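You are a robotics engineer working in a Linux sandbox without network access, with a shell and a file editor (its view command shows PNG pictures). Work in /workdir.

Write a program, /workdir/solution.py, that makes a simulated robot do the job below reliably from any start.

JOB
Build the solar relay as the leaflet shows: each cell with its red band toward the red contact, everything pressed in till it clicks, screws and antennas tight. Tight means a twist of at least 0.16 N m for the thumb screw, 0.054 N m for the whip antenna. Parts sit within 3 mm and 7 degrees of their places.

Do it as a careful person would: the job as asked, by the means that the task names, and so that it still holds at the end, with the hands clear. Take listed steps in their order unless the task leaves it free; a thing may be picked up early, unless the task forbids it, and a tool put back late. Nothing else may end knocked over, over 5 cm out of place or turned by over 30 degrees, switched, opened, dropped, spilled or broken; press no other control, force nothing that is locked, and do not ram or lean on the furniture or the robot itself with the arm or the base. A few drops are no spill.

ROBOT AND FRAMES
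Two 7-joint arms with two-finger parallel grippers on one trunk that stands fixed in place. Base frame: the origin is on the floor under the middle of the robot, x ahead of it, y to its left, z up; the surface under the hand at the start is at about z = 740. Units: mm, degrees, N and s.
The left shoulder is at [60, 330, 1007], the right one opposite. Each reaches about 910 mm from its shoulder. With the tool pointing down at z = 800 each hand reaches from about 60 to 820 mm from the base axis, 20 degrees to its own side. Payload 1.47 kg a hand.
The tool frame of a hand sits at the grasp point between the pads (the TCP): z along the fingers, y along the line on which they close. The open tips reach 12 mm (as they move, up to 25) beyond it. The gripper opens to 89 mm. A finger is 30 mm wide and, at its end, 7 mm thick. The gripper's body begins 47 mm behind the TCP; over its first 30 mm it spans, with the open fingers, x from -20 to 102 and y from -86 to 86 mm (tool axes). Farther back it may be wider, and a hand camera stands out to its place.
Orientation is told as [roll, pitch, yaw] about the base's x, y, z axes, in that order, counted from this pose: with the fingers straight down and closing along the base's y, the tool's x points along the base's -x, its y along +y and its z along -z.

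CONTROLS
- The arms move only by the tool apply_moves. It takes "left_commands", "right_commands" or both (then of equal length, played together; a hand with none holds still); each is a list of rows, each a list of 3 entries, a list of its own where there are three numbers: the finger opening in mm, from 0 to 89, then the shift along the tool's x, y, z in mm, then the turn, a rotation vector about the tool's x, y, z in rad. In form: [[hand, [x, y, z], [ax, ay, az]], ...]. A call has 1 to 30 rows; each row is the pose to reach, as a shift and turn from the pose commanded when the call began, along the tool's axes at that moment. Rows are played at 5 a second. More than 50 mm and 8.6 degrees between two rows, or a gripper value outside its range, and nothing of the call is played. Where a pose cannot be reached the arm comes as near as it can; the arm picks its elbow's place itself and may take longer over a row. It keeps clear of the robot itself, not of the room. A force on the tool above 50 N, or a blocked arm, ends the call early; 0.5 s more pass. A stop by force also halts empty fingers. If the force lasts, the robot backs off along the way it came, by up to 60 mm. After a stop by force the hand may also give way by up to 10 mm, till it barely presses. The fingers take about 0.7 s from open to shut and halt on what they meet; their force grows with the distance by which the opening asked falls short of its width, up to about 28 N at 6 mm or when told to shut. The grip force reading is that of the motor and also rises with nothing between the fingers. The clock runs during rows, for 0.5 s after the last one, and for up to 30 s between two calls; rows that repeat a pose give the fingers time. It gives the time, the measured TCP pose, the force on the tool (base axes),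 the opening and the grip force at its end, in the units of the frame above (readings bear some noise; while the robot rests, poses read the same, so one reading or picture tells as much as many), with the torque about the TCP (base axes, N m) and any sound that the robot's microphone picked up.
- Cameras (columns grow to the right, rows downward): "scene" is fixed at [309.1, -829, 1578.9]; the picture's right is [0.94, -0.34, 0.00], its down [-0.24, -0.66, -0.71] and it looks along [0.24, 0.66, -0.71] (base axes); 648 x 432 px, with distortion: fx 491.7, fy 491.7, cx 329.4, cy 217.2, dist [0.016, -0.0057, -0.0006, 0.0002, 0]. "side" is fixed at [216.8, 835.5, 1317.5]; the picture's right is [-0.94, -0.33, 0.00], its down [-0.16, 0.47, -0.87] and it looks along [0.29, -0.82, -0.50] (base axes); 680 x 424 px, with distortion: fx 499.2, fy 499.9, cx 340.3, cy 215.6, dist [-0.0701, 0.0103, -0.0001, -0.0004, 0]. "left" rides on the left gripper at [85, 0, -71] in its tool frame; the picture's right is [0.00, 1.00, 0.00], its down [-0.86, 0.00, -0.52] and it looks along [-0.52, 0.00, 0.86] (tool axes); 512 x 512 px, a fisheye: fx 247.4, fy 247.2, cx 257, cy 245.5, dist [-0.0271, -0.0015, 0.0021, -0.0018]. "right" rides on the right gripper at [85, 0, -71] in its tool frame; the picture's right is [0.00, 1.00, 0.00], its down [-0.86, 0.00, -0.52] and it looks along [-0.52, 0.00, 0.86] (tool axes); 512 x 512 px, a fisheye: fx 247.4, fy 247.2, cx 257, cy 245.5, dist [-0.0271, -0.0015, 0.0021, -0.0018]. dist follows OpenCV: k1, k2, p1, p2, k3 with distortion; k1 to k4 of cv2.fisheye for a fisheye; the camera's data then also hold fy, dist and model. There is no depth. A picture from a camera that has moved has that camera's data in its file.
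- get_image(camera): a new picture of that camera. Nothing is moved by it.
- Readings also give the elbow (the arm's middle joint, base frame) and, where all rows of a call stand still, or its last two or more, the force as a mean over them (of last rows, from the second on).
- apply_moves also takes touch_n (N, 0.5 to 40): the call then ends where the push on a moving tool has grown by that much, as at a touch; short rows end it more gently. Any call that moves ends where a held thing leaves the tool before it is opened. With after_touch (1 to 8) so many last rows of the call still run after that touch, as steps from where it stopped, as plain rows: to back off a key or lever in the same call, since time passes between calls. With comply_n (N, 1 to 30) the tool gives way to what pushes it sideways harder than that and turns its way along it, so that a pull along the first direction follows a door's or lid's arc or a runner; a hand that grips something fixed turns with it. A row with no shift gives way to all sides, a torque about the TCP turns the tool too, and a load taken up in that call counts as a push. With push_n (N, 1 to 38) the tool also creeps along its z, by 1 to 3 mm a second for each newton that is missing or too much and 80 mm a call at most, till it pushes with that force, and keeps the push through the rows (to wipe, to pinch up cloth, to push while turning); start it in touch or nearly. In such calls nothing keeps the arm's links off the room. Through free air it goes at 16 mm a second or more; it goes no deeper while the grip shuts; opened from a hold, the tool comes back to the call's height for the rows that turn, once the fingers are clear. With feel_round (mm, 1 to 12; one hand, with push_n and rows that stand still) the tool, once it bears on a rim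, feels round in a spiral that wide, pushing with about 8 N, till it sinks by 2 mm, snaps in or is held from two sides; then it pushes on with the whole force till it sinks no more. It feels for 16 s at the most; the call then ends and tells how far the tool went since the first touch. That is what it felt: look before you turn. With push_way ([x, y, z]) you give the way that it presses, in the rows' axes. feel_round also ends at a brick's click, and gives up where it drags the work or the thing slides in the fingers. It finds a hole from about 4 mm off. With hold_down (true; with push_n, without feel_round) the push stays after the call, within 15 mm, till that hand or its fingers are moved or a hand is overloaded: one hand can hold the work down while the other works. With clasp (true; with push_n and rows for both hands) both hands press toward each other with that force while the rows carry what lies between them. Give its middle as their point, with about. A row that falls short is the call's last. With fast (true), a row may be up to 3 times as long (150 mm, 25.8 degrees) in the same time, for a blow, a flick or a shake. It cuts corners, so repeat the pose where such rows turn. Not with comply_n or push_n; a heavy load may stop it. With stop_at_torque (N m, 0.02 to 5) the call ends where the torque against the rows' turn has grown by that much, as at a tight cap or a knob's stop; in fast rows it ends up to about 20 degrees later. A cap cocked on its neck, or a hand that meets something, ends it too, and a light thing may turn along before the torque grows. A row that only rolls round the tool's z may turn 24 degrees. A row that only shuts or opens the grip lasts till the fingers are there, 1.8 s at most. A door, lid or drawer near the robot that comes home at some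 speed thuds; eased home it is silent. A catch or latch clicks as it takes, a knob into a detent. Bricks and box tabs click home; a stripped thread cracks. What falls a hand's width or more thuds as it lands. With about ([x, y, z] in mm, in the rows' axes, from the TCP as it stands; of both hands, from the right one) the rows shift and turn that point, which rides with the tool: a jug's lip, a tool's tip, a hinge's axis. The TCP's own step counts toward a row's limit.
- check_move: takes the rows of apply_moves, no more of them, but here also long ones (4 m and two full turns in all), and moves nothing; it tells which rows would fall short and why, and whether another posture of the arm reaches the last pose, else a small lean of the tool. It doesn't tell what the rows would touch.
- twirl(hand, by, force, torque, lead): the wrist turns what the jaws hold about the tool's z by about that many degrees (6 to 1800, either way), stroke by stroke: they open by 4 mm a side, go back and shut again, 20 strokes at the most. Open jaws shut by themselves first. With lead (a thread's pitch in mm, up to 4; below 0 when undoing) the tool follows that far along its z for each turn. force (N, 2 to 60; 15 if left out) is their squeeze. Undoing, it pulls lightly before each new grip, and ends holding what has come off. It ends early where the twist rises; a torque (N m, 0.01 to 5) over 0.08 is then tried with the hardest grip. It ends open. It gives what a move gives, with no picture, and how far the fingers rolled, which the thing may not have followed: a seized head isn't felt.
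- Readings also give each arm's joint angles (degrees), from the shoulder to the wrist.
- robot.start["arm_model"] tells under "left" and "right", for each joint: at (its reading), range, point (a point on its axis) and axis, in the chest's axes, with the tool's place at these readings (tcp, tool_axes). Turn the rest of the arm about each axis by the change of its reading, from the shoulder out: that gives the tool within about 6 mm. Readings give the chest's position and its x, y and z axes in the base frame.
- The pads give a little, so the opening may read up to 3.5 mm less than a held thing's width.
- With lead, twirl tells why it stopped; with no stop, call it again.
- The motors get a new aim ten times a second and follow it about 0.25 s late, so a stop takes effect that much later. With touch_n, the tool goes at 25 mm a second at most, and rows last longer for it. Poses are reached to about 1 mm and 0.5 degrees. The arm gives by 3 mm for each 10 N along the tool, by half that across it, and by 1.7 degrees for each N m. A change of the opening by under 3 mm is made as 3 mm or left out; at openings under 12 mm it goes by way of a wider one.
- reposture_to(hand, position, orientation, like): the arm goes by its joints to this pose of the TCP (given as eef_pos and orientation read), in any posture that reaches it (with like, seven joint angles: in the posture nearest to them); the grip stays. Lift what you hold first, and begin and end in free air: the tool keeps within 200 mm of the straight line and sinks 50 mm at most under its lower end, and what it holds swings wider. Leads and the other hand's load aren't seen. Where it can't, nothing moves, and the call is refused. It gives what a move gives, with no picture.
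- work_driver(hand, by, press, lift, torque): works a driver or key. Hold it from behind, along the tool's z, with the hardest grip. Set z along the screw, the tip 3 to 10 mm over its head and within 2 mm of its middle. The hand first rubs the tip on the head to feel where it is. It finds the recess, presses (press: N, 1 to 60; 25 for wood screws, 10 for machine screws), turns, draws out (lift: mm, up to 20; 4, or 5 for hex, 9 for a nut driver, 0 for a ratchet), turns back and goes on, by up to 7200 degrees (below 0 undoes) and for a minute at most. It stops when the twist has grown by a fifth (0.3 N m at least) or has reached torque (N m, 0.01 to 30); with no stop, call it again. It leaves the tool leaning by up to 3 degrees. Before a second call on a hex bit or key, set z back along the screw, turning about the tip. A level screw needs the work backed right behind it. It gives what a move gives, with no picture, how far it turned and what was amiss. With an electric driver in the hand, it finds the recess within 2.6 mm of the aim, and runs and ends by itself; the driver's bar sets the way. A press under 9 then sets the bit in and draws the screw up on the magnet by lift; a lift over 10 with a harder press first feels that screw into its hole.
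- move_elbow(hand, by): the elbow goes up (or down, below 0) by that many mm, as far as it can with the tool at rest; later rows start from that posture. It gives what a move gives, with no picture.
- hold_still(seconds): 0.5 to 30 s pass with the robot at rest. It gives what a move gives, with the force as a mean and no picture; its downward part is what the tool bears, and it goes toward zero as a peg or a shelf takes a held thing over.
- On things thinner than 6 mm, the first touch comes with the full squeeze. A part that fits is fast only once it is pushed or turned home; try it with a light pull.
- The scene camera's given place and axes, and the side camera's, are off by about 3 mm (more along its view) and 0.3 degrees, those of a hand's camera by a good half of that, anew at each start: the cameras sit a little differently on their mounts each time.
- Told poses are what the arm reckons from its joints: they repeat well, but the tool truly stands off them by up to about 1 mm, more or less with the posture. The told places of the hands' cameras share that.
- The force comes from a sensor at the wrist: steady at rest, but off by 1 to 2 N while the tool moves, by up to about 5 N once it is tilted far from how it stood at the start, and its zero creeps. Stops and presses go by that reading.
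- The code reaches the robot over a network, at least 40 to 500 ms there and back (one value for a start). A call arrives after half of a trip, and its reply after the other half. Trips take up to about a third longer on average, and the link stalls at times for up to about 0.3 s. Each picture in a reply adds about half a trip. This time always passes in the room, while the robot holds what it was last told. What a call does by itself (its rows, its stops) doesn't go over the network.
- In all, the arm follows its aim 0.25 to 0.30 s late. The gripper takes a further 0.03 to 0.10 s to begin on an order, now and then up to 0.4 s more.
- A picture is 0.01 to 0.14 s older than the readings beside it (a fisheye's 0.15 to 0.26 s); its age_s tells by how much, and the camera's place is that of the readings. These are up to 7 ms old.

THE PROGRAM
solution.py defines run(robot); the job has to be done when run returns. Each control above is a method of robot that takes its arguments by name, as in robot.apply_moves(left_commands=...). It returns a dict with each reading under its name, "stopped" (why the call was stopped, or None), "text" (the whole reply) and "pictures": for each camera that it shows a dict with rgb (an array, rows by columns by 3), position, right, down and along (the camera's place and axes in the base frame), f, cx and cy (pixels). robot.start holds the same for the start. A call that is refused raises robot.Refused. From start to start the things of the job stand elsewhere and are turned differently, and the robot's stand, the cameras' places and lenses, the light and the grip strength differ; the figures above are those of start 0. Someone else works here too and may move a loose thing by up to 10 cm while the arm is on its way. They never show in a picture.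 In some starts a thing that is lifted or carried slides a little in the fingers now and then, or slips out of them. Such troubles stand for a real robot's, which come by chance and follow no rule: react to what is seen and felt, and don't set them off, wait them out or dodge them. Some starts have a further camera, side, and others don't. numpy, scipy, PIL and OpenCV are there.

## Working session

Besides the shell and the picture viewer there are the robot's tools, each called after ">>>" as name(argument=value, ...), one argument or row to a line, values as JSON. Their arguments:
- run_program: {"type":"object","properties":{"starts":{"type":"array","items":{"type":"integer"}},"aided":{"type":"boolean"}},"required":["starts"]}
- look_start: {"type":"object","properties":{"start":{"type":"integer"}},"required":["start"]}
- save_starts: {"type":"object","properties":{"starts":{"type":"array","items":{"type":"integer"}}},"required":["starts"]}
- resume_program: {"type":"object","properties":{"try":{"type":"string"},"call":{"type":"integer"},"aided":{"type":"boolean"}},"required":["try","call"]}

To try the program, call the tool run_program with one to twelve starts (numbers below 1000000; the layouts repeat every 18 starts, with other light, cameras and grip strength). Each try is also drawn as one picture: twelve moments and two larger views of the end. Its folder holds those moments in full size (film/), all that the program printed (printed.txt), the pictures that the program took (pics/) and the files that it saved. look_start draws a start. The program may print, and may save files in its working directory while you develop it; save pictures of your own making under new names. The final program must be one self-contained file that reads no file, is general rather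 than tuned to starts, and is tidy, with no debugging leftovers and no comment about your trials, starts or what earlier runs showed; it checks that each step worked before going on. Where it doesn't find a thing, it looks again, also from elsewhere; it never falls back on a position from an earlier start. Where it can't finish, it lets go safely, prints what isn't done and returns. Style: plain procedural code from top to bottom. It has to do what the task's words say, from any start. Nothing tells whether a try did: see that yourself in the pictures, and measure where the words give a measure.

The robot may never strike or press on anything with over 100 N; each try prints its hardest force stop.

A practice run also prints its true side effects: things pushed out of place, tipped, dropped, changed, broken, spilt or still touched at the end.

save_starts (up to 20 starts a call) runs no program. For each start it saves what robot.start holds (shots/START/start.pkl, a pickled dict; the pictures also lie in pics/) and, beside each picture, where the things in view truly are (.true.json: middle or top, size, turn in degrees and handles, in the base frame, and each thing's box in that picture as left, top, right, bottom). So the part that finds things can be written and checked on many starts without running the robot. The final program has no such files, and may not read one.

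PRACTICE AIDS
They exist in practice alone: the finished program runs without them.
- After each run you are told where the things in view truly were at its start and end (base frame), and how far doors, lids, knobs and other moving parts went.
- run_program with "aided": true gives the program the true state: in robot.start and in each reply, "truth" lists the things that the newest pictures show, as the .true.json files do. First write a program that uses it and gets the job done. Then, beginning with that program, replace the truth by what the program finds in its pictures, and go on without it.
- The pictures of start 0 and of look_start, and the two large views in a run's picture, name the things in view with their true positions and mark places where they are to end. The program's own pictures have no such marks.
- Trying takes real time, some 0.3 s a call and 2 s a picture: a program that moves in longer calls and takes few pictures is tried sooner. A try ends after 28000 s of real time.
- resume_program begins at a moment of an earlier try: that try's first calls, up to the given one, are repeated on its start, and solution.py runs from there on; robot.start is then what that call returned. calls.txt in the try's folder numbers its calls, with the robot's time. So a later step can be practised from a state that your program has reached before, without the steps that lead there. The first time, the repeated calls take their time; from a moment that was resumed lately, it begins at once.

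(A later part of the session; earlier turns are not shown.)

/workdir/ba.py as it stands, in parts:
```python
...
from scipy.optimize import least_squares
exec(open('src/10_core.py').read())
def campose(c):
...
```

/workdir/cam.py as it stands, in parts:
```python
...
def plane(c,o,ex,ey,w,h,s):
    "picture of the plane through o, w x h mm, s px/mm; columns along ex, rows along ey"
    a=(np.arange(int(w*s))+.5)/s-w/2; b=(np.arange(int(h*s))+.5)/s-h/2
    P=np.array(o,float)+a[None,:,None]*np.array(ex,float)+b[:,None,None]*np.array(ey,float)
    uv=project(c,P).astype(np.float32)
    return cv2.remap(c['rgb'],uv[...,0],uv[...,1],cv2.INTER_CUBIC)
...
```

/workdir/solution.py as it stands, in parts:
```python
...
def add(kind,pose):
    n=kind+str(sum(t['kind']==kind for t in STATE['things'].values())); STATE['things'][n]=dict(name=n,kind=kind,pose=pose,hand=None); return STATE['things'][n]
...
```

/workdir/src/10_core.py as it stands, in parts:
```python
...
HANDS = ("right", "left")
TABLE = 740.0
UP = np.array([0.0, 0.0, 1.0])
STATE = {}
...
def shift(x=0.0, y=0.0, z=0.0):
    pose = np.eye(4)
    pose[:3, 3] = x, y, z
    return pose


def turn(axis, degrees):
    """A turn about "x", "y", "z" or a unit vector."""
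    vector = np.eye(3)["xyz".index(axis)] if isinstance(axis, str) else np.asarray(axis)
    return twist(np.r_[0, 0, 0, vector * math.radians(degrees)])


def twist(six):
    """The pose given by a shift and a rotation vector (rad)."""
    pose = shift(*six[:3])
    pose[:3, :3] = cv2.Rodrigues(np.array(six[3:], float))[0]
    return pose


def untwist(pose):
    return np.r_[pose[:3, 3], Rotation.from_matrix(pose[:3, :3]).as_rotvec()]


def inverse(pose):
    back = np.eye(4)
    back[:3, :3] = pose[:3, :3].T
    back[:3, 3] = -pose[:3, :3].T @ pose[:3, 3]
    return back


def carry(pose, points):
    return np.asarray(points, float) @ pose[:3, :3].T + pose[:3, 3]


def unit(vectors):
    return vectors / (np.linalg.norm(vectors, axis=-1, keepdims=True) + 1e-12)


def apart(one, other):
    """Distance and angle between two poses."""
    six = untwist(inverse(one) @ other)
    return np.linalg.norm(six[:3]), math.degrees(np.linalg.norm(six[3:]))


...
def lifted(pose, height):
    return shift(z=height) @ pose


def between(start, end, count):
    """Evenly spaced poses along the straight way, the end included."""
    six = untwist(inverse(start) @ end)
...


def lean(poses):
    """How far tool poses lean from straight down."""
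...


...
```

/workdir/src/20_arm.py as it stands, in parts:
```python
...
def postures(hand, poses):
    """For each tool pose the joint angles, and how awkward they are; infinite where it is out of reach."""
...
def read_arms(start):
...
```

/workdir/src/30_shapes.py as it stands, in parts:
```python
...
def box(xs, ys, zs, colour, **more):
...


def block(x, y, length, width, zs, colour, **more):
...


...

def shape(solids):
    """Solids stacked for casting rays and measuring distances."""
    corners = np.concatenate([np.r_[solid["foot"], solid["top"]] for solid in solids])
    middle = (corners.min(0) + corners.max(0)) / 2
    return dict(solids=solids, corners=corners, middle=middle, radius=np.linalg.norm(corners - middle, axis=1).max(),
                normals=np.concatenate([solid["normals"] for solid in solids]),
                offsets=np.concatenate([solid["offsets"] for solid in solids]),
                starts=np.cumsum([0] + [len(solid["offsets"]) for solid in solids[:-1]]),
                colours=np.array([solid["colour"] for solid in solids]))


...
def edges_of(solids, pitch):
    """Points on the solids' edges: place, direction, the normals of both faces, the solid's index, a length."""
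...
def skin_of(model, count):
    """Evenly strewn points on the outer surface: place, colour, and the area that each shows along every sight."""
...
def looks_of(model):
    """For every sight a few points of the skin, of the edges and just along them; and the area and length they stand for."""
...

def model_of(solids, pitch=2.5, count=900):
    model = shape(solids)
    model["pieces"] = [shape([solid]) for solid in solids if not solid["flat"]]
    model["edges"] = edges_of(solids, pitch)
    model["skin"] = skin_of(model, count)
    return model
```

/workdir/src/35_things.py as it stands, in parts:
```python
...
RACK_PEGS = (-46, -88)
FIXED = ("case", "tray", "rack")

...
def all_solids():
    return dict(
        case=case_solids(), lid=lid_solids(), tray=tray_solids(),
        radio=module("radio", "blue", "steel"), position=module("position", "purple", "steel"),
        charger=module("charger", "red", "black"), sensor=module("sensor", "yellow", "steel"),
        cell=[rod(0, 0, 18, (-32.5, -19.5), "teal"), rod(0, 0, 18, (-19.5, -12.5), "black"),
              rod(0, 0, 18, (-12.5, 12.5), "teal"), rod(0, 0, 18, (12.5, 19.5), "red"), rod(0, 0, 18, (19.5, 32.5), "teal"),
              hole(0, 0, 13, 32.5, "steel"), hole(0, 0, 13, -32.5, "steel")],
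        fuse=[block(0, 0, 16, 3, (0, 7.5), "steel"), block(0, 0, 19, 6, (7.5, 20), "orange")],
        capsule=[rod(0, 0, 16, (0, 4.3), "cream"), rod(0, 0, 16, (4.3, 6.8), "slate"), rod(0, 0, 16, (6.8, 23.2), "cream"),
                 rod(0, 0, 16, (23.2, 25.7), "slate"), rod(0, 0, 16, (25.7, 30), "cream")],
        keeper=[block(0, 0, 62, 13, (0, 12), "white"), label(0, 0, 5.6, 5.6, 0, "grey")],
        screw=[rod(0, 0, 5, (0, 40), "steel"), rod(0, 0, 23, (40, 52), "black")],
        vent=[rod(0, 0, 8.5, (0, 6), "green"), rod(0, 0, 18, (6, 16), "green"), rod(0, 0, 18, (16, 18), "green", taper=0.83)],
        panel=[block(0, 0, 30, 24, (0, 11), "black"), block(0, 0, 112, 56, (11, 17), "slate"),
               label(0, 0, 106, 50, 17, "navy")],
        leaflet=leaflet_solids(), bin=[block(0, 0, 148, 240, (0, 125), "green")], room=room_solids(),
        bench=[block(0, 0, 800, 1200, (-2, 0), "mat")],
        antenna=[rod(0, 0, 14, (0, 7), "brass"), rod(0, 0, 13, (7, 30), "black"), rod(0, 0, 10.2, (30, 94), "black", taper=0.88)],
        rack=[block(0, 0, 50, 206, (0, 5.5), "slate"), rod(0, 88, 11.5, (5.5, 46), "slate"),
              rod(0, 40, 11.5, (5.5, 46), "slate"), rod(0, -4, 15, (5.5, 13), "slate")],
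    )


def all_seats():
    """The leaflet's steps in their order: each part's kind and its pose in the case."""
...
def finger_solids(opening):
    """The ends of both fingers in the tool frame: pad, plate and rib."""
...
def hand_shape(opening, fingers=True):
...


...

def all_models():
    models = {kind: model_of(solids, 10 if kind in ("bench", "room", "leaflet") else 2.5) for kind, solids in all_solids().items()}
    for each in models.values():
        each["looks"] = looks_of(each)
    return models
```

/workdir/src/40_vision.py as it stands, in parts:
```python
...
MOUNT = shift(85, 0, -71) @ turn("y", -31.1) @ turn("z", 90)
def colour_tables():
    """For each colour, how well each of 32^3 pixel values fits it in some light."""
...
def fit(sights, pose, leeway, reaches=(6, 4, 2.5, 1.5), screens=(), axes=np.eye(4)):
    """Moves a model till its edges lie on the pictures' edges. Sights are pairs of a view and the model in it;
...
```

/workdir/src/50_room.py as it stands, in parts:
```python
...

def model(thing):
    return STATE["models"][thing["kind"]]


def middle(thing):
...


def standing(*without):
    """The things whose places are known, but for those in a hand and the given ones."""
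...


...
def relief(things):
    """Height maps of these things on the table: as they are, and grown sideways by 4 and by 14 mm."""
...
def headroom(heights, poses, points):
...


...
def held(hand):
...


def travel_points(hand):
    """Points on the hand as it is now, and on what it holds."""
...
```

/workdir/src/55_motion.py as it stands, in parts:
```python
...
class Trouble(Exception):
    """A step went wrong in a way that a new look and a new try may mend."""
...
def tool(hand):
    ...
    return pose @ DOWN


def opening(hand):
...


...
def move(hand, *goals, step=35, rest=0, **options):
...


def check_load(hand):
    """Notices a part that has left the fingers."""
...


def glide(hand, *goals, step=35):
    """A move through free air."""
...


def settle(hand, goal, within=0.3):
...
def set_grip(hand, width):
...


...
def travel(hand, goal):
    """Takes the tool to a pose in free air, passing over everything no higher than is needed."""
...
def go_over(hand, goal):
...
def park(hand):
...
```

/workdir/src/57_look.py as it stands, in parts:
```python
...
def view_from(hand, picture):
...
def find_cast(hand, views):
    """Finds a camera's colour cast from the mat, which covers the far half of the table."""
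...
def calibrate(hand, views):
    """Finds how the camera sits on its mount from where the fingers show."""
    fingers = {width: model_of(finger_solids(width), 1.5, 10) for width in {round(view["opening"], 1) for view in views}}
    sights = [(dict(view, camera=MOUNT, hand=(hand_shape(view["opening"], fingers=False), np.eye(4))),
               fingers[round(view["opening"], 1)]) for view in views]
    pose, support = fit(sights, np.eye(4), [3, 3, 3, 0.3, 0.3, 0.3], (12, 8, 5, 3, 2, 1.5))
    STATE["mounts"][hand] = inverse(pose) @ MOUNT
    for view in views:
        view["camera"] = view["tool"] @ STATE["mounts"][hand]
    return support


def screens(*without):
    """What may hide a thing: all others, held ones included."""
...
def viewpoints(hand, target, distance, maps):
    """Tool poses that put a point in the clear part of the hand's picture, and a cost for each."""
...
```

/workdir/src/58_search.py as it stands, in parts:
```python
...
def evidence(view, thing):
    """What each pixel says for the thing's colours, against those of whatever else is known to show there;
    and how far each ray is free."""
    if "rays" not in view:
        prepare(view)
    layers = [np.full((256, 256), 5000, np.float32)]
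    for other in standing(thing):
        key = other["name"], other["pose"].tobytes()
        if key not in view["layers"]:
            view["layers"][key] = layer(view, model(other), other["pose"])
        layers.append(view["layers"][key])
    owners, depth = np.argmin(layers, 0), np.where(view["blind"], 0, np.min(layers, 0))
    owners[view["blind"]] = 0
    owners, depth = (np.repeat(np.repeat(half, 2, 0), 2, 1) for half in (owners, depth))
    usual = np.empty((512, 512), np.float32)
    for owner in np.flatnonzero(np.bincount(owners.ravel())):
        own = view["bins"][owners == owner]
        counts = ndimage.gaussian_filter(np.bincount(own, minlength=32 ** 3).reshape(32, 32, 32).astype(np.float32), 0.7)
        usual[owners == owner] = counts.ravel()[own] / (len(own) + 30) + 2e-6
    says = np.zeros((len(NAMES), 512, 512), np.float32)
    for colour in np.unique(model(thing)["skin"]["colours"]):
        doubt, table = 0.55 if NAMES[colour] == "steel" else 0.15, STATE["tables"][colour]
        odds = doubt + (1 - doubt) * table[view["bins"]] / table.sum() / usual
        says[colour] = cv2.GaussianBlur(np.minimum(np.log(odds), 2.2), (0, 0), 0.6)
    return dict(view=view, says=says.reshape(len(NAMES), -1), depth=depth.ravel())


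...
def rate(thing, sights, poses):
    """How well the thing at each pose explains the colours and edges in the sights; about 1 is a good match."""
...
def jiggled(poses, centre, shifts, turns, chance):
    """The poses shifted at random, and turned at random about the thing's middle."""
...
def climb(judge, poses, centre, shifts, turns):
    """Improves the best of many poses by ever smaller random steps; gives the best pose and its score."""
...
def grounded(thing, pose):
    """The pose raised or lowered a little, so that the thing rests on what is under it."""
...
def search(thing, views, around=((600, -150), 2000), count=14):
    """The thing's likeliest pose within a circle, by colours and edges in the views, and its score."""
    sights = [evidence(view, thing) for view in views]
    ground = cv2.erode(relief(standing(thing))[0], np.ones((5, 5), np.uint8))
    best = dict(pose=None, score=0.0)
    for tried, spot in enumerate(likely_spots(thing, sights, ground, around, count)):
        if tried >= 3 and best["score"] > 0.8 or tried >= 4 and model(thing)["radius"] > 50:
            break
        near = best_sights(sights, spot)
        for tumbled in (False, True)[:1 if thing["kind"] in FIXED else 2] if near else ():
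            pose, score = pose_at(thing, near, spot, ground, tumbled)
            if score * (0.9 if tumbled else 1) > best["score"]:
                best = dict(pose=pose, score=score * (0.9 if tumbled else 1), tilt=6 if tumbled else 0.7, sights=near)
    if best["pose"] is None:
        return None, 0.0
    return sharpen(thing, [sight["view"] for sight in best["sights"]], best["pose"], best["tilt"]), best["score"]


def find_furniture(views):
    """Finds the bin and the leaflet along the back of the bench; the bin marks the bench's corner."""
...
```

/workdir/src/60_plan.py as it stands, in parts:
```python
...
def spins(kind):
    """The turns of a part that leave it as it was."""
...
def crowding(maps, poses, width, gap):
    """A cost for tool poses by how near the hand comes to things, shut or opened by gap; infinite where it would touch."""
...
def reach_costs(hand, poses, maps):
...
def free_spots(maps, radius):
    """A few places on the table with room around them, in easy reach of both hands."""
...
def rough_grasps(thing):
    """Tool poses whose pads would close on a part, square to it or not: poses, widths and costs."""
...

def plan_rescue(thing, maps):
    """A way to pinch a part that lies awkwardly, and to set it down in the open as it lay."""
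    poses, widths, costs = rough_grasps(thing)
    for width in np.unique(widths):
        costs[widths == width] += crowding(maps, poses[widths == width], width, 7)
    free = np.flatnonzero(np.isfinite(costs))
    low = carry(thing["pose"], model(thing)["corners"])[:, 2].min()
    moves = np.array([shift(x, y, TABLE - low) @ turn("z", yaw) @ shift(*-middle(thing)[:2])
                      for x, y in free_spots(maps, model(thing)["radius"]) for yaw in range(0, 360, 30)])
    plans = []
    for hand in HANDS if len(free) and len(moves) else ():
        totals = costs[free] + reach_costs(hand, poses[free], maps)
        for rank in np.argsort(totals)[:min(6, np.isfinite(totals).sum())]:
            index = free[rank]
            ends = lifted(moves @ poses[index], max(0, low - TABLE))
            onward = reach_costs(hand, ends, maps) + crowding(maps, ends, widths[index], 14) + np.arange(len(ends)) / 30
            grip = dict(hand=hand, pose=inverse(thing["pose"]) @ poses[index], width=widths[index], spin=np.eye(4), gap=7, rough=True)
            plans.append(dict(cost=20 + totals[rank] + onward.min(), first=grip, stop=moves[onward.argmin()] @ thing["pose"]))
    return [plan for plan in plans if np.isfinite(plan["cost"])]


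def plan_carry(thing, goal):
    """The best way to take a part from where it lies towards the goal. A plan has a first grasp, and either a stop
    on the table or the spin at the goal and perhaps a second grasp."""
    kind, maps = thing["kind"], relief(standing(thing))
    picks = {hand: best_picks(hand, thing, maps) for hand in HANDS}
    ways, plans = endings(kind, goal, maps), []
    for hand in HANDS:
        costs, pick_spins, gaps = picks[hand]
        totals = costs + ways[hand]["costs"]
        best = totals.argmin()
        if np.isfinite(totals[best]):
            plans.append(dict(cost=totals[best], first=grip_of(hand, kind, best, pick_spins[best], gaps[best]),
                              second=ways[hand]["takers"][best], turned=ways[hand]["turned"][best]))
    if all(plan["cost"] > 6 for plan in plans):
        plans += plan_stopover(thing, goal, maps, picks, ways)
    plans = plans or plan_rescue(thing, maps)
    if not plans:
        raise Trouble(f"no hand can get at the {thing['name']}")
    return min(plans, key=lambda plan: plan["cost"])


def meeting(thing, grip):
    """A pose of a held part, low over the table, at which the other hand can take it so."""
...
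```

```bash
cd /workdir && export OMP_NUM_THREADS=1 OPENBLAS_NUM_THREADS=1 && cat > src/59_find.py <<'E'


# ---------------------------------------------------------------- finding things

SURVEY = dict(right=[(430, -180), (430, -420), (430, -660), (690, -660), (690, -420), (690, -180)],
              left=[(430, 60), (690, 60), (690, 300), (430, 300)])
SEARCH_ORDER = ("case tray rack lid panel keeper keeper cell cell radio position charger sensor fuse vent "
                "screw screw capsule capsule").split()


def look_at(hand, spot, distance, earlier=()):
    """A picture of a spot from above, and from another side than the earlier views."""
    poses, costs = viewpoints(hand, spot, distance, relief(standing()))
    eyes = (poses @ MOUNT)[:, :3, 3]
    costs += np.degrees(np.arccos(np.clip(unit(eyes - spot)[:, 2], -1, 1))) / 25
    for view in earlier:
        costs += 3 * (np.linalg.norm(eyes - view["camera"][:3, 3], axis=1) < 0.45 * distance)
    if np.isinf(costs.min()):
        raise Trouble("a spot is out of sight")
    travel(hand, poses[costs.argmin()])
    return look(hand)


def look_round(stations, distance, earlier=()):
    """Pictures of all those spots that can be seen; stations are pairs of a hand and a spot."""
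    views = []
    for hand, spot in stations:
        try:
            views.append(look_at(hand, np.array([*spot[:2], TABLE]), distance, [*earlier, *views]))
        except Trouble as trouble:
            print(trouble)
    return views


def survey(earlier=()):
    return look_round([(hand, spot) for hand, spots in SURVEY.items() for spot in spots], 300, earlier)


def find_everything():
    views = {hand: [view_from(hand, STATE["robot"].start["pictures"][hand])] for hand in HANDS}
    for hand in HANDS:
        set_grip(hand, 25)
        calibrate(hand, views[hand] + [look(hand)])
    add("unseen", shift(z=TABLE))
    views = survey()
    del STATE["things"]["unseen0"]
    for hand in HANDS:
        find_cast(hand, [view for view in views if view["side"] == hand])
    find_furniture(views)
    for kind in SEARCH_ORDER:
        thing = add(kind, None)
        pose, score = search(thing, views)
        thing.update(pose=pose if score > 0.45 else None, last=STATE["things"]["bench0"]["pose"] if pose is None else pose)
        if thing["pose"] is None:
            find_again(thing)
        if kind == "rack":
            for y in RACK_PEGS:
                add("antenna", thing["pose"] @ shift(0, y, 5.5))


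def lose(thing, why):
    thing.update(last=thing["pose"], pose=None)
    raise Trouble(f"the {thing['kind']} {why}")


def find_again(thing):
    """Looks for a thing round its last place, then all over the bench."""
    spot = carry(thing["last"], model(thing)["middle"])
    views = look_round([("left" if spot[1] > 0 else "right", spot)] * 2, 200 + model(thing)["radius"])
    pose, score = search(thing, views, (spot, 200)) if views else (None, 0)
    if score < 0.62:
        pose, score = search(thing, views + survey(views))
    if score < 0.45:
        raise Trouble(f"the {thing['kind']} is nowhere to be seen")
    thing["pose"] = pose


def locate(thing, views):
    """Pins down a thing at close range; its pose is spun to lie nearest to the expected one."""
    pose, score = search(thing, views, (middle(thing), 25), count=1)
    if score < 0.45:
        lose(thing, "is not where it was")
    return min(pose @ spins(thing["kind"]), key=lambda spun: apart(spun, thing["pose"])[1])


def locate_case(views):
    case = STATE["things"]["case0"]
    judge = functools.partial(rate, case, [evidence(view, case) for view in views])
    pose, score = climb(judge, case["pose"][None], np.zeros(3), np.array([3, 3, 0]), np.array([0, 0, 0.02]))
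    pose, support = fit([(view, model(case)) for view in views], pose, [4, 4, 1.5, 0.3, 0.3, 2], screens=screens(case))
    note("case", views[-1], six(inverse(case["pose"]) @ pose), score, support)
    if score < 0.45:
        lose(case, "is not where it was")
    case["pose"] = pose


def check_hold(thing, view):
    """Finds how a part sits between the pads, where it can only slide and turn in their plane."""
    sights, centre = [evidence(view, thing)], model(thing)["middle"]
    known = carry(thing["hold"], centre)

    def judge(holds):
        slid = np.linalg.norm(carry(holds, centre) - known, axis=1)
        turned = np.linalg.norm(holds[:, :3, :3] - thing["hold"][:3, :3], axis=(1, 2))
        return rate(thing, sights, view["tool"] @ holds) - 0.01 * slid - 0.15 * turned

    chance = np.random.default_rng(0)
    sizes = chance.uniform(0, 1, (1500, 1))
    holds = jiggled(np.tile(thing["hold"], (1500, 1, 1)), centre, sizes * [6, 0, 6], sizes * [0, 0.35, 0], chance)
    hold, score = climb(judge, holds, centre, np.array([2, 0, 2]), np.array([0, 0.08, 0]))
    pose, support = fit([(view, model(thing))], view["tool"] @ hold, [1.5, 0.3, 1.5, 0.3, 3, 0.3], (3, 2, 1.5), axes=view["tool"])
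    note("hold", view, moved_by(thing, thing["hold"], hold), moved_by(thing, thing["hold"], inverse(view["tool"]) @ pose), score, support)
    thing["hold"] = inverse(view["tool"]) @ pose
E
cat > src/70_steps.py <<'E'


# ---------------------------------------------------------------- handling parts

def along(pose, way, length):
    return shift(*(length * way)) @ pose


def press(hand, newtons, way=-UP, rows=3, **options):
    return move(hand, tool(hand), rest=rows, push_n=newtons, push_way=(tool(hand)[:3, :3].T @ way).tolist(), **options)


def close_on(thing, grip, pose, way):
    """Brings the open fingers round a part along a way, and shuts them."""
    hand, goal = grip["hand"], pose @ grip["pose"]
    settle(hand, along(goal, way, -14))
    move(hand, goal, step=3, touch_n=4)
    rep(hand, "down", goal)
    if (goal[:3, 3] - tool(hand)[:3, 3]) @ way > 3:
        glide(hand, along(goal, way, -30), step=10)
        raise Trouble(f"the fingers met something on their way to the {thing['kind']}")
    set_grip(hand, 0)
    rep(hand, "shut", goal)
    if opening(hand) < 2 or not grip.get("rough") and abs(opening(hand) - grip["width"]) > 4:
        set_grip(hand, grip["width"] + grip["gap"])
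        glide(hand, along(goal, way, -30), step=10)
        raise Trouble(f"the fingers missed the {thing['kind']}")
    off = untwist(inverse(tool(hand)) @ goal) * [1, 0, 1, 0, 1, 0]
    thing.update(hand=hand, width=opening(hand), hold=twist(off) @ inverse(grip["pose"]))


def side_view(hand, pose):
    """A tool pose near the given one, from which the camera sees the same spot from elsewhere."""
    steps = [-70 * unit(pose[:3, 0] * [1, 1, 0]), 60 * pose[:3, 1], -60 * pose[:3, 1], -40 * pose[:3, 2], 10 * UP]
    poses = np.array([shift(*(step * [1, 1, 0] + 28 * UP)) @ pose for step in steps])
    maps, points = relief(standing()), travel_points(hand)
    for each, cost in zip(poses, reach_costs(hand, poses, maps)):
        if np.isfinite(cost) and headroom(maps[1], between(pose, each, 10), points).min() > 4:
            return each
    return pose


def fetch(thing, grip):
    """Picks a part up, unless a close look shows that it lies otherwise than the grasp was planned for."""
    hand, planned = grip["hand"], thing["pose"] @ grip["spin"]
    thing["pose"] = planned
    set_grip(hand, grip["width"] + grip["gap"])
    hover = lifted(planned @ grip["pose"], 40)
    travel(hand, side_view(hand, hover))
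    views = [look(hand)]
    glide(hand, hover)
    views.append(look(hand))
    thing["pose"] = grounded(thing, locate(thing, views))
    note("found", views[0], moved_by(thing, planned, thing["pose"]), error_of(thing))
    goal, maps = (thing["pose"] @ grip["pose"])[None], relief(standing(thing))
    length, angle = apart(planned @ grip["pose"], goal[0])
    if length > 8 or angle > 12 or np.isinf(crowding(maps, lifted(goal, 0.7), grip["width"], grip["gap"]) + postures(hand, goal)[1]):
        return False
    close_on(thing, grip, thing["pose"], -UP)
    move(hand, lifted(tool(hand), 22), step=10)
    return True


def hand_over(thing, grip):
    giver, taker, width = thing["hand"], grip["hand"], thing["width"]
    thing["hold"] = thing["hold"] @ grip["spin"]
    travel(giver, meeting(thing, grip) @ inverse(thing["hold"]))
    check_hold(thing, look(giver))
    set_grip(taker, grip["width"] + grip["gap"])
    STATE["aside"][taker] = False
    pose = tool(giver) @ thing["hold"]
    go_over(taker, pose @ grip["pose"] @ shift(-30, 0, -60))
    views = [look(taker)]
    glide(taker, pose @ grip["pose"] @ shift(z=-25), step=20)
    views.append(look(taker))
    check_load(giver)
    judge = functools.partial(rate, thing, [evidence(view, thing) for view in views])
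    seen, score = climb(judge, pose[None], model(thing)["middle"], np.full(3, 1.5), np.zeros(3))
    seen, support = fit([(view, model(thing)) for view in views], seen, [2, 2, 2, 2, 2, 2], (3, 2, 1.5),
                        [(hand_shape(opening(giver)), tool(giver))])
    note("pass", views[0], moved_by(thing, pose, seen), score, support)
    close_on(thing, grip, seen, (seen @ grip["pose"])[:3, 2])
    set_grip(giver, width + 12)
    glide(giver, tool(giver) @ shift(z=-60), step=20)
    park(giver)


def let_go(thing, pose, gap=7):
    hand = thing["hand"]
    thing.update(hand=None, pose=pose)
    set_grip(hand, thing["width"] + gap)
    move(hand, lifted(tool(hand), 35), step=12)


def put(thing, stop):
    """Sets a held part down on the table."""
    hand = thing["hand"]
    travel(hand, lifted(stop @ inverse(thing["hold"]), 25))
    check_hold(thing, look(hand))
    goal = stop @ inverse(thing["hold"])
    glide(hand, lifted(goal, 8), step=12)
    move(hand, lifted(goal, -4), step=1.5, touch_n=2.5)
    rep(hand, "put", goal)
    let_go(thing, stop, 12)


def lay_down(thing):
    """Sets a held part down in the open, the same way up as it is held."""
    hand, maps = thing["hand"], relief(standing())
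    pose = tool(hand) @ thing["hold"]
    low = min(carry(pose, model(thing)["corners"])[:, 2].min(), carry(tool(hand), travel_points(hand))[:, 2].min() - 1)
    stops = np.array([shift(x, y, TABLE - low) @ turn("z", yaw) @ shift(*-carry(pose, model(thing)["middle"])[:2]) @ pose
                      for x, y in free_spots(maps, model(thing)["radius"]) for yaw in range(0, 360, 30)]).reshape(-1, 4, 4)
    goals = stops @ inverse(thing["hold"])
    costs = reach_costs(hand, goals, maps) + crowding(maps, goals, thing["width"], 12) + np.arange(len(goals)) / 30
    if np.isinf(costs.min(initial=np.inf)):
        raise Trouble(f"there is no room to set the {thing['kind']} down")
    goal = goals[costs.argmin()]
    travel(hand, lifted(goal, 15))
    move(hand, lifted(goal, -6), step=1.5, touch_n=2.5)
    let_go(thing, stops[costs.argmin()], 12)


def take_up(thing, seat):
    """Gets a part into the hand that is to fit it; gives the seat as it is spun for that."""
    for _ in range(8):
        if thing["pose"] is None:
            find_again(thing)
        thing["pose"] = grounded(thing, thing["pose"])
        plan = plan_carry(thing, STATE["things"]["case0"]["pose"] @ seat)
        note_plan(thing, plan)
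        if not fetch(thing, plan["first"]):
            continue
        if "turned" in plan:
            if plan["second"]:
                hand_over(thing, plan["second"])
            return seat @ plan["turned"]
        if "stop" in plan:
            put(thing, plan["stop"])
        else:
            lay_down(thing)
        thing.update(last=thing["pose"], pose=thing["pose"] if "stop" in plan else None)
    raise Trouble(f"the {thing['kind']} does not come to lie well")


def line_up(thing, seat):
    """Brings a held part to just over its seat; gives the tool's pose with the part home."""
    hand, case = thing["hand"], STATE["things"]["case0"]
    rise = -headroom(relief([case])[1], case["pose"] @ seat, model(thing)["edges"][:, :3])[0]
    views = []
    for height in (40, 6):
        goal = lifted(case["pose"] @ seat @ inverse(thing["hold"]), rise + height)
        if views:
            glide(hand, goal, step=12)
        else:
            travel(hand, goal)
        views.append(look(hand))
        check_load(hand)
        check_hold(thing, views[-1])
        locate_case(views)
    goal = case["pose"] @ seat @ inverse(thing["hold"])
    settle(hand, lifted(goal, rise + 3), 0.2)
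    rep(hand, "over", goal)
    return goal


def build_in(thing, seat):
    """Makes a part that is home one thing with the case."""
    case, solids = STATE["things"]["case0"], model(STATE["things"]["case0"])["solids"]
    if thing["kind"] == "lid":
        solids = [solid for solid in solids if np.abs(solid["top"][:, :2]).max(0) @ [0, 1] > 59 or np.abs(solid["top"][:, 0]).max() > 94]
    case["kind"] = "case with " + thing["name"]
    STATE["models"][case["kind"]] = model_of(solids + [moved(solid, seat) for solid in model(thing)["solids"]])
    del STATE["things"][thing["name"]]
E
python - <<'E'
p='src/60_plan.py'; s=open(p).read()
a=s.index('def plan_rescue'); b=s.index('def plan_carry')
s=s[:a]+'''def plan_rescue(thing, maps):
    """Ways to pinch a part that lies awkwardly, so that it can be laid down in the open."""
    poses, widths, costs = rough_grasps(thing)
    for width in np.unique(widths):
        costs[widths == width] += crowding(maps, poses[widths == width], width, 7)
    poses, widths, costs = (values[np.isfinite(costs)] for values in (poses, widths, costs))
    plans = []
    for hand in HANDS:
        totals = costs + reach_costs(hand, poses, maps)
        if np.isfinite(totals).any():
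            best = totals.argmin()
            plans.append(dict(cost=totals[best], first=dict(hand=hand, pose=inverse(thing["pose"]) @ poses[best],
                                                            width=widths[best], spin=np.eye(4), gap=7, rough=True)))
    return plans


'''+s[b:]
open(p,'w').write(s)

p='src/30_shapes.py'; s=open(p).read()
s=s.replace('''def shape(solids):''','''def moved(solid, pose):
    normals = solid["normals"] @ pose[:3, :3].T
    return dict(solid, foot=carry(pose, solid["foot"]), top=carry(pose, solid["top"]), normals=normals,
                offsets=solid["offsets"] + normals @ pose[:3, 3])


def shape(solids):''')
s=s.replace('''def model_of(solids, pitch=2.5, count=900):
    model = shape(solids)
    model["pieces"] = [shape([solid]) for solid in solids if not solid["flat"]]
    model["edges"] = edges_of(solids, pitch)
    model["skin"] = skin_of(model, count)
    return model''','''def model_of(solids, pitch=2.5):
    model = shape(solids)
    model["pieces"] = [shape([solid]) for solid in solids if not solid["flat"]]
    model["edges"] = edges_of(solids, pitch)
    model["skin"] = skin_of(model, 900)
    model["looks"] = looks_of(model)
    return model''')
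open(p,'w').write(s)
p='src/35_things.py'; s=open(p).read()
s=s[:s.index('def all_models')]+'''def all_models():
    return {kind: model_of(solids, 10 if kind in ("bench", "room", "unseen", "leaflet") else 2.5)
            for kind, solids in all_solids().items()}
'''
s=s.replace('''        bench=[block(0, 0, 800, 1200, (-2, 0), "mat")],
''','''        bench=[block(0, 0, 800, 1200, (-2, 0), "mat")],
        unseen=[box((270, 1100), (-1000, 700), (0, 125), "grey"), box((790, 1100), (-1000, 700), (0, 280), "grey")],
''')
open(p,'w').write(s)
p='src/10_core.py'; s=open(p).read()
s=s.replace('''    return np.asarray(points, float) @ pose[:3, :3].T + pose[:3, 3]
''','''    """Points carried by one pose, or one point by each of many poses."""
    return np.asarray(points, float) @ np.swapaxes(pose[..., :3, :3], -1, -2) + pose[..., :3, 3]
''')
open(p,'w').write(s)
p='src/57_look.py'; s=open(p).read()
s=s.replace('model_of(finger_solids(width), 1.5, 10)','model_of(finger_solids(width), 1.5)')
open(p,'w').write(s)
p='src/50_room.py'; s=open(p).read()
s=s.replace('''def model(thing):''','''def add(kind, pose):
    name = kind + str(sum(thing["kind"] == kind for thing in STATE["things"].values()))
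    STATE["things"][name] = dict(name=name, kind=kind, pose=pose, hand=None)
    return STATE["things"][name]


def model(thing):''')
open(p,'w').write(s)
p='src/58_search.py'; s=open(p).read()
s=s.replace('1 if thing["kind"] in FIXED else 2','1 if thing["name"] in FIXED else 2')
s=s.replace('''        key = other["name"], other["pose"].tobytes()''','''        key = other["kind"], other["pose"].tobytes()''')
open(p,'w').write(s)
p='src/35_things.py'; s=open(p).read()
s=s.replace('FIXED = ("case", "tray", "rack")','FIXED = ("case0", "tray0", "rack0")')
open(p,'w').write(s)
E
cat > dev.py <<'E'


import pickle, time
RESUME=None
KIND={'relay case':'case','drying capsule':'capsule','relay lid':'lid','radio module':'radio','position module':'position','charger module':'charger','sensor module':'sensor','lithium cell':'cell','fuse':'fuse','cell keeper':'keeper','thumb screw':'screw','vent cap':'vent','solar panel':'panel','whip antenna':'antenna'}
def truthpose(t):
    k=KIND[t['name']]; m=STATE['models'][k]; R=turn('z',t['yaw'])
    if k=='cell': R=R@turn('x',-90)
    elif t['tilt']>60: R=R@(turn('x',90) if k=='fuse' else turn('y',-90))
    return shift(*t['centre'])@R@shift(*-m['middle'])
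def six(T):
    s=untwist(T); return np.r_[s[:3],np.degrees(s[3:])].round(1)
def moved_by(thing,a,b):
    c=shift(*carry(a,model(thing)['middle'])); return six(inverse(c)@b@inverse(a)@c)
def error_of(th):
    c=[t for t in STATE['now'].get('truth') or [] if KIND.get(t['name'])==th['kind']]
    if not c: return ''
    t=min(c,key=lambda t:np.linalg.norm(middle(th)-t['centre'])); P=truthpose(t)
    return f"ERR {(middle(th)-t['centre']).round(1)} {min(apart(th['pose']@s,P)[1] for s in spins(th['kind'])):.0f} tilt {t['tilt']}"
def short(x): return ' '.join(f'{v:.1f}' for v in x).join('[]').replace('-0.0','0').replace('0.0','0') if isinstance(x,(np.ndarray,list)) else f'{x:.2f}' if isinstance(x,float) else str(x)
def note(tag,view,*a): print('  ',tag,view.get('n'),*map(short,a))
def note_plan(th,p):
    g=p['first']; STATE['tag']=th['name']
    print(th['name'],g['hand'],f"cost {p['cost']:.1f} lean {lean(th['pose']@g['spin']@g['pose']):.0f} w {g['width']}",'ROUGH' if g.get('rough') else 'STOP' if 'stop' in p else 'PASS' if p['second'] else '','t',STATE['now']['time'],'call',STATE.get('calls'))
def odd(r):
    return [l for l in r['text'].split('\n') if not l.startswith(('left_','right_','chest','time','taken','stops so far')) and 'joints allow' not in l]
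_order=order
def order(control,**a):
    STATE['calls']=STATE.get('calls',0)+1; r=_order(control,**a); ls=odd(r)
    if ls: print('     >>',control,*[l.replace('; the commanded pose is now the measured one','').replace("the commanded pose now lies on the row's line, as far along as the tool got",'').replace('(the readings are from after the stop)','') for l in ls])
    return r
_look=look
def look(hand):
    v=_look(hand); n=STATE['n']=STATE.get('n',0)+1
    d={k:x for k,x in v.items() if k not in ('hand','image')}; d['cast']=STATE['casts'][hand]; d['things']=STATE['things']; d['truth']=STATE['now'].get('truth'); d['tag']=STATE.get('tag'); d['built']=STATE.get('built'); d['now']={k:x for k,x in STATE['now'].items() if k.startswith(HANDS)}
    v['n']=n; pickle.dump(d,open(f'view{n:03d}.pkl','wb')); return v
_build_in=build_in
def build_in(thing,seat):
    STATE['built']=STATE.get('built',[])+[(dict(thing),seat)]; _build_in(thing,seat)
def rep(h,tag='',ref=None):
    r=STATE['now']; print('  ',tag,short(r[h+'_eef_pos'] if ref is None else tool(h)[:3,3]-ref[:3,3]),'F',short(r[h+'_force']),'open',r[h+'_opening'],'t',r['time'])
def begin0(robot):
    STATE.update(robot=robot,now=dict(robot.start),grip={h:89. for h in HANDS},aside={h:False for h in HANDS},mounts={h:MOUNT for h in HANDS},casts={h:np.ones(3,np.float32) for h in HANDS},things={})
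    read_arms(robot.start); STATE['tables']=colour_tables(); STATE['models']=all_models()
def checkpoint(tag):
    d={k:v for k,v in STATE.items() if k not in ('robot','now','models','tables')}; d['now']={k:v for k,v in STATE['now'].items() if k not in('pictures',)}
    pickle.dump(d,open(f'check_{STATE.get("calls",0):04d}_{tag}.pkl','wb'))
def rebuild(built):
    case=STATE['things']['case0']; case['kind']='case'
    for th,seat in built or []:
        if 'case with '+th['name'] in STATE['models']: case['kind']='case with '+th['name']
        else: STATE['things'][th['name']]=th; _build_in(th,seat)
def restore(robot):
    import base64,zlib
    STATE.update(pickle.loads(zlib.decompress(base64.b64decode(RESUME)))); STATE['robot']=robot; STATE['now']={**STATE['now'],**robot.start}
    STATE['tables']=colour_tables(); STATE['models']=all_models(); rebuild(STATE.get('built'))
E
cat > ex.py <<'E'
def run(robot):
    if RESUME: restore(robot)
    else: begin0(robot); find_everything()
    seats=all_seats()
    for number in (0,11):
        kind,seat=seats[number]; thing=STATE['things'][kind+'0']
        checkpoint(thing['name'])
        for attempt in range(4):
          try:
            seat2=take_up(thing,seat); hand=thing['hand']; goal=line_up(thing,seat2)
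            STATE.update(goal=goal,seat2=seat2); checkpoint(thing['name']+'_over')
            move(hand,goal,step=1.5,touch_n=2.5); rep(hand,'touch',goal)
            r=press(hand,35,feel_round=2); rep(hand,'felt',goal)
            order('hold_still',seconds=1); rep(hand,'still',goal)
            let_go(thing,None); look(hand); build_in(thing,seat); break
          except Trouble as e: print('TROUBLE',e)
    checkpoint('end')
E
sed -i "s/^exec(open('\/workdir\/dev.py').*/exec(open('\/workdir\/dev.py').read())/" off.py
./build.sh ex.py
```

```text
1860 solution.py
```

>>> run_program(
  starts=[0,9],
  aided=true,
)

```text
start 0: the program ran to its end; ended at 375 s after 164 calls; force stops 0; side effects: none; picture: runs/012_start0/film.png
truly, at the start (base frame, mm): relay case middle [579.0, -105.0, 758.0], turned -91.0 degrees; drying capsule middle [726.0, -4.0, 755.0], turned -20.0 degrees; drying capsule middle [370.0, 59.0, 755.0], turned 119.0 degrees; relay lid middle [442.0, -395.0, 765.0], turned -138.0 degrees; radio module middle [448.0, -226.0, 749.0], turned 101.0 degrees; position module middle [466.0, -105.0, 749.0], turned 38.0 degrees; charger module middle [771.0, 250.0, 750.0], turned -180.0 degrees; sensor module middle [556.0, 55.0, 756.0], turned 149.0 degrees; lithium cell middle [568.0, 369.0, 749.0], turned -163.0 degrees; lithium cell middle [341.0, 111.0, 749.0], turned 117.0 degrees; fuse middle [686.0, -97.0, 743.0], turned -105.0 degrees; cell keeper middle [352.0, 258.0, 746.0], turned 80.0 degrees; cell keeper middle [690.0, 188.0, 746.0], turned -140.0 degrees; thumb screw middle [765.0, -518.0, 751.0], turned -166.0 degrees; thumb screw middle [699.0, -191.0, 751.0], turned -37.0 degrees; vent cap middle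 [758.0, -137.0, 749.0], turned -108.0 degrees
truly, at the end (base frame, mm): relay case middle [578.0, -105.0, 758.0], turned -91.0 degrees; drying capsule middle [726.0, -4.0, 755.0], turned -20.0 degrees; drying capsule middle [370.0, 59.0, 755.0], turned 119.0 degrees; relay lid middle [442.0, -395.0, 765.0], turned -138.0 degrees; radio module middle [605.0, -127.0, 766.0], turned -91.0 degrees; position module middle [466.0, -105.0, 749.0], turned 38.0 degrees; charger module middle [771.0, 250.0, 750.0], turned -180.0 degrees; sensor module middle [556.0, 55.0, 756.0], turned 149.0 degrees; lithium cell middle [568.0, 369.0, 749.0], turned -163.0 degrees; lithium cell middle [341.0, 111.0, 749.0], turned 117.0 degrees; fuse middle [686.0, -97.0, 743.0], turned -105.0 degrees; cell keeper middle [352.0, 258.0, 746.0], turned 80.0 degrees; cell keeper middle [690.0, 188.0, 746.0], turned -140.0 degrees; thumb screw middle [765.0, -518.0, 751.0], turned -166.0 degrees; thumb screw middle [699.0, -191.0, 751.0], turned -37.0 degrees; vent cap middle [758.0, -137.0, 749.0], turned -108.0 degrees
 9.2 t 141.4
   hold 19 [-0.6 0 0.7 0 -0.1 0] [-1.2 0 1.0 0 0.9 0] 1.23 0.57
     >> apply_moves stopped in row 8 (right hand): the force on the tool changed by as much as was asked; 
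   put [0 0 -1.8] F [-0.1 -0.2 0.4] open 8.8 t 155.7
radio0 right cost 66.1 lean 1 w 32 STOP t 158.7 call 64
   found 20 [1.1 0.1 0 -0.3 0.2 0.1] ERR [0.1 0.1 0.2] 180 tilt 124
   down [-0.3 1.0 -0.3] F [-0.2 0.1 0.1] open 44.0 t 178.3
   shut [0 1.8 -0.2] F [-0.7 0.1 2.6] open 32.1 t 180.2
   hold 22 [-4.1 0 0.8 0 -15.8 0] [-4.8 -0.1 0 0 -15.4 0] 0.70 0.38
     >> apply_moves stopped in row 8 (right hand): the force on the tool changed by as much as was asked; 
   put [0.1 0 0.6] F [-0.1 -0.1 0.1] open 32.1 t 192.6
radio0 right cost 66.1 lean 1 w 32 STOP t 195.6 call 84
   found 23 [19.6 0.3 -2.8 0.2 59.1 -0.4] ERR [-0.4  0.3  0.3] 180 tilt 180
radio0 right cost 68.3 lean 10 w 9 STOP t 205.9 call 90
   found 25 [-0.2 -0.4 0 0.1 -0.1 0.1] ERR [-0.6 -0.2  0.3] 180 tilt 180
   down [0.1 0.5 -0.6] F [0.1 0.1 0.2] open 20.9 t 226.4
   shut [0 0.5 -0.6] F [0.1 0.1 0.1] open 9.2 t 227.8
TROUBLE reposture_to was refused: it found no way there; nothing moved
radio0 right cost 68.3 lean 10 w 9 STOP t 231.1 call 102
   found 27 [1.3 -41.7 0.9 -144.0 -19.9 6.6] ERR [-0.4  0.2  0.2] 35 tilt 33
radio0 right cost 1.9 lean 35 w 16  t 243.7 call 107
   found 29 [-0.2 0.3 0 0 0 -0.5] ERR [-0.5  0.4  0.2] 35 tilt 33
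   down [0.5 -0.7 -0.5] F [0 -0.1 0] open 28.0 t 262.2
   shut [0.2 -0.3 -0.5] F [-0.1 0.4 -0.2] open 16.0 t 263.7
   hold 31 [-0.2 0 -0.3 0 0.2 0] [-0.4 0 -0.1 0 0.8 0] 0.80 0.48
   case 31 [-0.8 0.1 0.6 0.1 0.2 -0.1] 1.40 0.62
   hold 32 [0 0 -1.6 0 -12.4 0] [0 0 -1.4 0 -13.2 0] 0.65 0.50
   case 32 [0 0 -0.3 0.1 -0.1 0.1] 1.38 0.58
   over [0.1 0.5 10] F [0.3 0.2 0.1] open 16.0 t 278.0
     >> apply_moves stopped in row 4 (right hand): the force on the tool changed by as much as was asked; 
   touch [0.7 0.3 9.6] F [0.4 0.6 -0.2] open 16.0 t 279.8
     >> apply_moves the right tool went since the first touch: [0.0, 0.2, -0.5]
   felt [1.0 0.4 7.3] F [-3.4 -1.4 9.1] open 16.0 t 297.4
   still [1.0 0.4 7.3] F [-3.4 -1.3 8.9] open 16.0 t 299.5
lid0 right cost 0.3 lean 1 w 18  t 303.4 call 132
TROUBLE the lid is not where it was
lid0 right cost 0.3 lean 0 w 18  t 323.4 call 141
TROUBLE the lid is not where it was
lid0 right cost 0.3 lean 0 w 18  t 342.1 call 150
TROUBLE the lid is not where it was
lid0 right cost 0.2 lean 0 w 18  t 362.9 call 159
TROUBLE the lid is not where it was

start 9: the program ran to its end; ended at 300 s after 151 calls; force stops 0; side effects: none; picture: runs/012_start9/film.png
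truly, at the start (base frame, mm): relay case middle [504.0, -182.0, 758.0], turned 179.0 degrees; drying capsule middle [650.0, -61.0, 755.0], turned 59.0 degrees; drying capsule middle [706.0, -198.0, 755.0], turned 18.0 degrees; relay lid middle [408.0, -407.0, 765.0], turned -74.0 degrees; radio module middle [689.0, 184.0, 749.0], turned 56.0 degrees; position module middle [780.0, 151.0, 749.0], turned 106.0 degrees; charger module middle [756.0, 86.0, 750.0], turned 26.0 degrees; sensor module middle [605.0, 290.0, 750.0], turned -95.0 degrees; lithium cell middle [703.0, -40.0, 749.0], turned -150.0 degrees; lithium cell middle [575.0, 220.0, 753.0], turned -169.0 degrees; fuse middle [436.0, -79.0, 743.0], turned -81.0 degrees; cell keeper middle [545.0, -51.0, 746.0], turned -174.0 degrees; cell keeper middle [446.0, 263.0, 746.0], turned 62.0 degrees; thumb screw middle [730.0, -272.0, 751.0], turned 20.0 degrees; thumb screw middle [724.0, -577.0, 751.0], turned -103.0 degrees; vent cap middle [643.0, -284.0, 749.0], turned 86.0 degrees
truly, at the end (base frame, mm): relay case middle [504.0, -181.0, 758.0], turned 179.0 degrees; drying capsule middle [650.0, -61.0, 755.0], turned 59.0 degrees; drying capsule middle [706.0, -198.0, 755.0], turned 18.0 degrees; relay lid middle [408.0, -407.0, 765.0], turned -74.0 degrees; radio module middle [481.0, -208.0, 766.0], turned 179.0 degrees; position module middle [780.0, 151.0, 749.0], turned 106.0 degrees; charger module middle [756.0, 86.0, 750.0], turned 26.0 degrees; sensor module middle [605.0, 290.0, 750.0], turned -95.0 degrees; lithium cell middle [703.0, -40.0, 749.0], turned -150.0 degrees; lithium cell middle [575.0, 220.0, 753.0], turned -169.0 degrees; fuse middle [436.0, -79.0, 743.0], turned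 -81.0 degrees; cell keeper middle [545.0, -51.0, 746.0], turned -174.0 degrees; cell keeper middle [446.0, 263.0, 746.0], turned 62.0 degrees; thumb screw middle [730.0, -272.0, 751.0], turned 20.0 degrees; thumb screw middle [724.0, -577.0, 751.0], turned -103.0 degrees; vent cap middle [643.0, -284.0, 749.0], turned 86.0 degrees
radio0 left cost 0.2 lean 0 w 16  t 39.9 call 26
   found 13 [0.4 0.6 0 0.2 0.3 -0.1] ERR [-0.1  0.5  0.3] 0 tilt 0
   down [-0.4 0 -0.5] F [-0.1 0.2 -0.1] open 27.6 t 83.1
   shut [-0.5 0.1 -0.6] F [0 0.3 0.2] open 16.1 t 84.5
   hold 15 [-0.9 0 0.3 0 -4.6 0] [-1.0 0 1.1 0 -3.0 0] 0.71 0.48
   case 15 [-0.4 -1.0 0.4 0 -0.1 0] 1.43 0.67
   hold 16 [0.2 0 -0.5 0 -3.2 0] [0.1 0 -0.4 0 -2.1 0] 0.75 0.41
   case 16 [-0.1 0.3 0.5 0.1 0.1 0] 1.30 0.58
   over [0.3 0.3 8.9] F [0.2 0.3 0] open 16.1 t 97.3
     >> apply_moves stopped in row 5 (left hand): the force on the tool changed by as much as was asked; 
   touch [-0.2 -1.1 6.7] F [0.7 -1.9 -0.1] open 16.1 t 98.9
     >> apply_moves the left tool went since the first touch: [-0.2, 0.1, -0.9]
   felt [-0.4 -1.3 5.0] F [-3.2 -2.6 8.0] open 16.1 t 116.2
   still [-0.3 -1.3 5.0] F [-2.9 -2.6 8.0] open 16.1 t 117.8
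lid0 right cost 0.6 lean 1 w 18  t 120.5 call 51
TROUBLE the lid is not where it was
lid0 right cost 0.6 lean 0 w 18  t 174.2 call 83
TROUBLE the lid is not where it was
lid0 right cost 0.6 lean 0 w 18  t 230.4 call 114
TROUBLE the lid is not where it was
lid0 right cost 0.6 lean 0 w 18  t 284.1 call 145
TROUBLE the lid is not where it was
```

```bash
cd /workdir && head -24 runs/012_start0/printed.txt; cat runs/012_start0/calls.txt | sed -n '26,60p' | cut -c1-200; ls runs/012_start0 runs/012_start9 | tr '\n' ' '
```

```text
radio0 left cost 0.3 lean 0 w 16  t 51.2 call 26
   found 13 [1.5 0.4 0 -0.1 0.1 0.8] ERR [0.7 0.3 0.3] 1 tilt 0
   down [0.2 -0.2 -0.5] F [0.2 -0.5 -0.2] open 27.6 t 98.6
   shut [0.5 -0.8 0.2] F [0.4 -0.8 1.4] open 16.0 t 100.1
     >> reposture_to stopped (left hand): the held thing left the tool
TROUBLE the radio0 slipped out of the fingers
radio0 right cost 68.3 lean 10 w 9 STOP t 119.5 call 45
   found 17 [0.1 0 0 -0.1 0 0.3] ERR [-0.  -0.   0.3] 180 tilt 180
   down [-0.1 -0.3 -0.4] F [-0.1 0.6 0.2] open 20.9 t 139.8
   shut [-0.2 -0.6 -0.4] F [0 0.2 -0.1] open 9.2 t 141.4
   hold 19 [-0.6 0 0.7 0 -0.1 0] [-1.2 0 1.0 0 0.9 0] 1.23 0.57
     >> apply_moves stopped in row 8 (right hand): the force on the tool changed by as much as was asked; 
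   put [0 0 -1.8] F [-0.1 -0.2 0.4] open 8.8 t 155.7
radio0 right cost 66.1 lean 1 w 32 STOP t 158.7 call 64
   found 20 [1.1 0.1 0 -0.3 0.2 0.1] ERR [0.1 0.1 0.2] 180 tilt 124
   down [-0.3 1.0 -0.3] F [-0.2 0.1 0.1] open 44.0 t 178.3
   shut [0 1.8 -0.2] F [-0.7 0.1 2.6] open 32.1 t 180.2
   hold 22 [-4.1 0 0.8 0 -15.8 0] [-4.8 -0.1 0 0 -15.4 0] 0.70 0.38
     >> apply_moves stopped in row 8 (right hand): the force on the tool changed by as much as was asked; 
   put [0.1 0 0.6] F [-0.1 -0.1 0.1] open 32.1 t 192.6
radio0 right cost 66.1 lean 1 w 32 STOP t 195.6 call 84
   found 23 [19.6 0.3 -2.8 0.2 59.1 -0.4] ERR [-0.4  0.3  0.3] 180 tilt 180
radio0 right cost 68.3 lean 10 w 9 STOP t 205.9 call 90
   found 25 [-0.2 -0.4 0 0.1 -0.1 0.1] ERR [-0.6 -0.2  0.3] 180 tilt 180
26 52.2 s get_image
27 84.2 s apply_moves
28 88.1 s reposture_to
29 89.0 s get_image
30 91.0 s apply_moves
31 92.0 s get_image
32 94.2 s apply_moves
33 95.4 s apply_moves
34 96.6 s apply_moves
35 98.6 s apply_moves
36 100.1 s apply_moves
37 101.7 s apply_moves
38 103.7 s apply_moves
39 106.9 s reposture_to
40 109.6 s apply_moves
41 113.2 s reposture_to
42 116.2 s reposture_to
43 117.2 s get_image
44 119.5 s reposture_to
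45 120.4 s get_image
46 126.5 s apply_moves
47 128.9 s reposture_to
48 130.0 s get_image
49 131.8 s apply_moves
50 132.7 s get_image
51 135.1 s apply_moves
52 136.4 s apply_moves
53 137.6 s apply_moves
54 139.8 s apply_moves
55 141.4 s apply_moves
56 143.1 s apply_moves
57 144.5 s apply_moves
58 148.5 s reposture_to
59 149.9 s apply_moves
60 150.8 s get_image
runs/012_start0: calls.txt check_0026_radio0.pkl check_0126_radio0_over.pkl check_0132_lid0.pkl check_0164_end.pkl film film.png pics printed.txt solution.py view001.pkl view002.pkl view003.pkl view004.pkl view005.pkl view006.pkl view007.pkl view008.pkl view009.pkl view010.pkl view011.pkl view012.pkl view013.pkl view014.pkl view015.pkl view016.pkl view017.pkl view018.pkl view019.pkl view020.pkl view021.pkl view022.pkl view023.pkl view024.pkl view025.pkl view026.pkl view027.pkl view028.pkl view029.pkl view030.pkl view031.pkl view032.pkl view033.pkl view034.pkl view035.pkl view036.pkl view037.pkl view038.pkl view039.pkl view040.pkl view041.pkl view042.pkl view043.pkl view044.pkl view045.pkl view046.pkl view047.pkl  runs/012_start9: calls.txt check_0026_radio0.pkl check_0045_radio0_over.pkl check_0051_lid0.pkl check_0151_end.pkl film film.png pics printed.txt solution.py view001.pkl view002.pkl view003.pkl view004.pkl view005.pkl view006.pkl view007.pkl view008.pkl view009.pkl view010.pkl view011.pkl view012.pkl view013.pkl view014.pkl view015.pkl view016.pkl view017.pkl view018.pkl view019.pkl view020.pkl view021.pkl view022.pkl view023.pkl view024.pkl view025.pkl view026.pkl view027.pkl view028.pkl view029.pkl view030.pkl view031.pkl view032.pkl view033.pkl view034.pkl view035.pkl view036.pkl view037.pkl view038.pkl view039.pkl view040.pkl view041.pkl view042.pkl view043.pkl view044.pkl view045.pkl view046.pkl view047.pkl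 view048.pkl view049.pkl view050.pkl view051.pkl view052.pkl view053.pkl view054.pkl view055.pkl view056.pkl view057.pkl view058.pkl view059.pkl view060.pkl view061.pkl 
```

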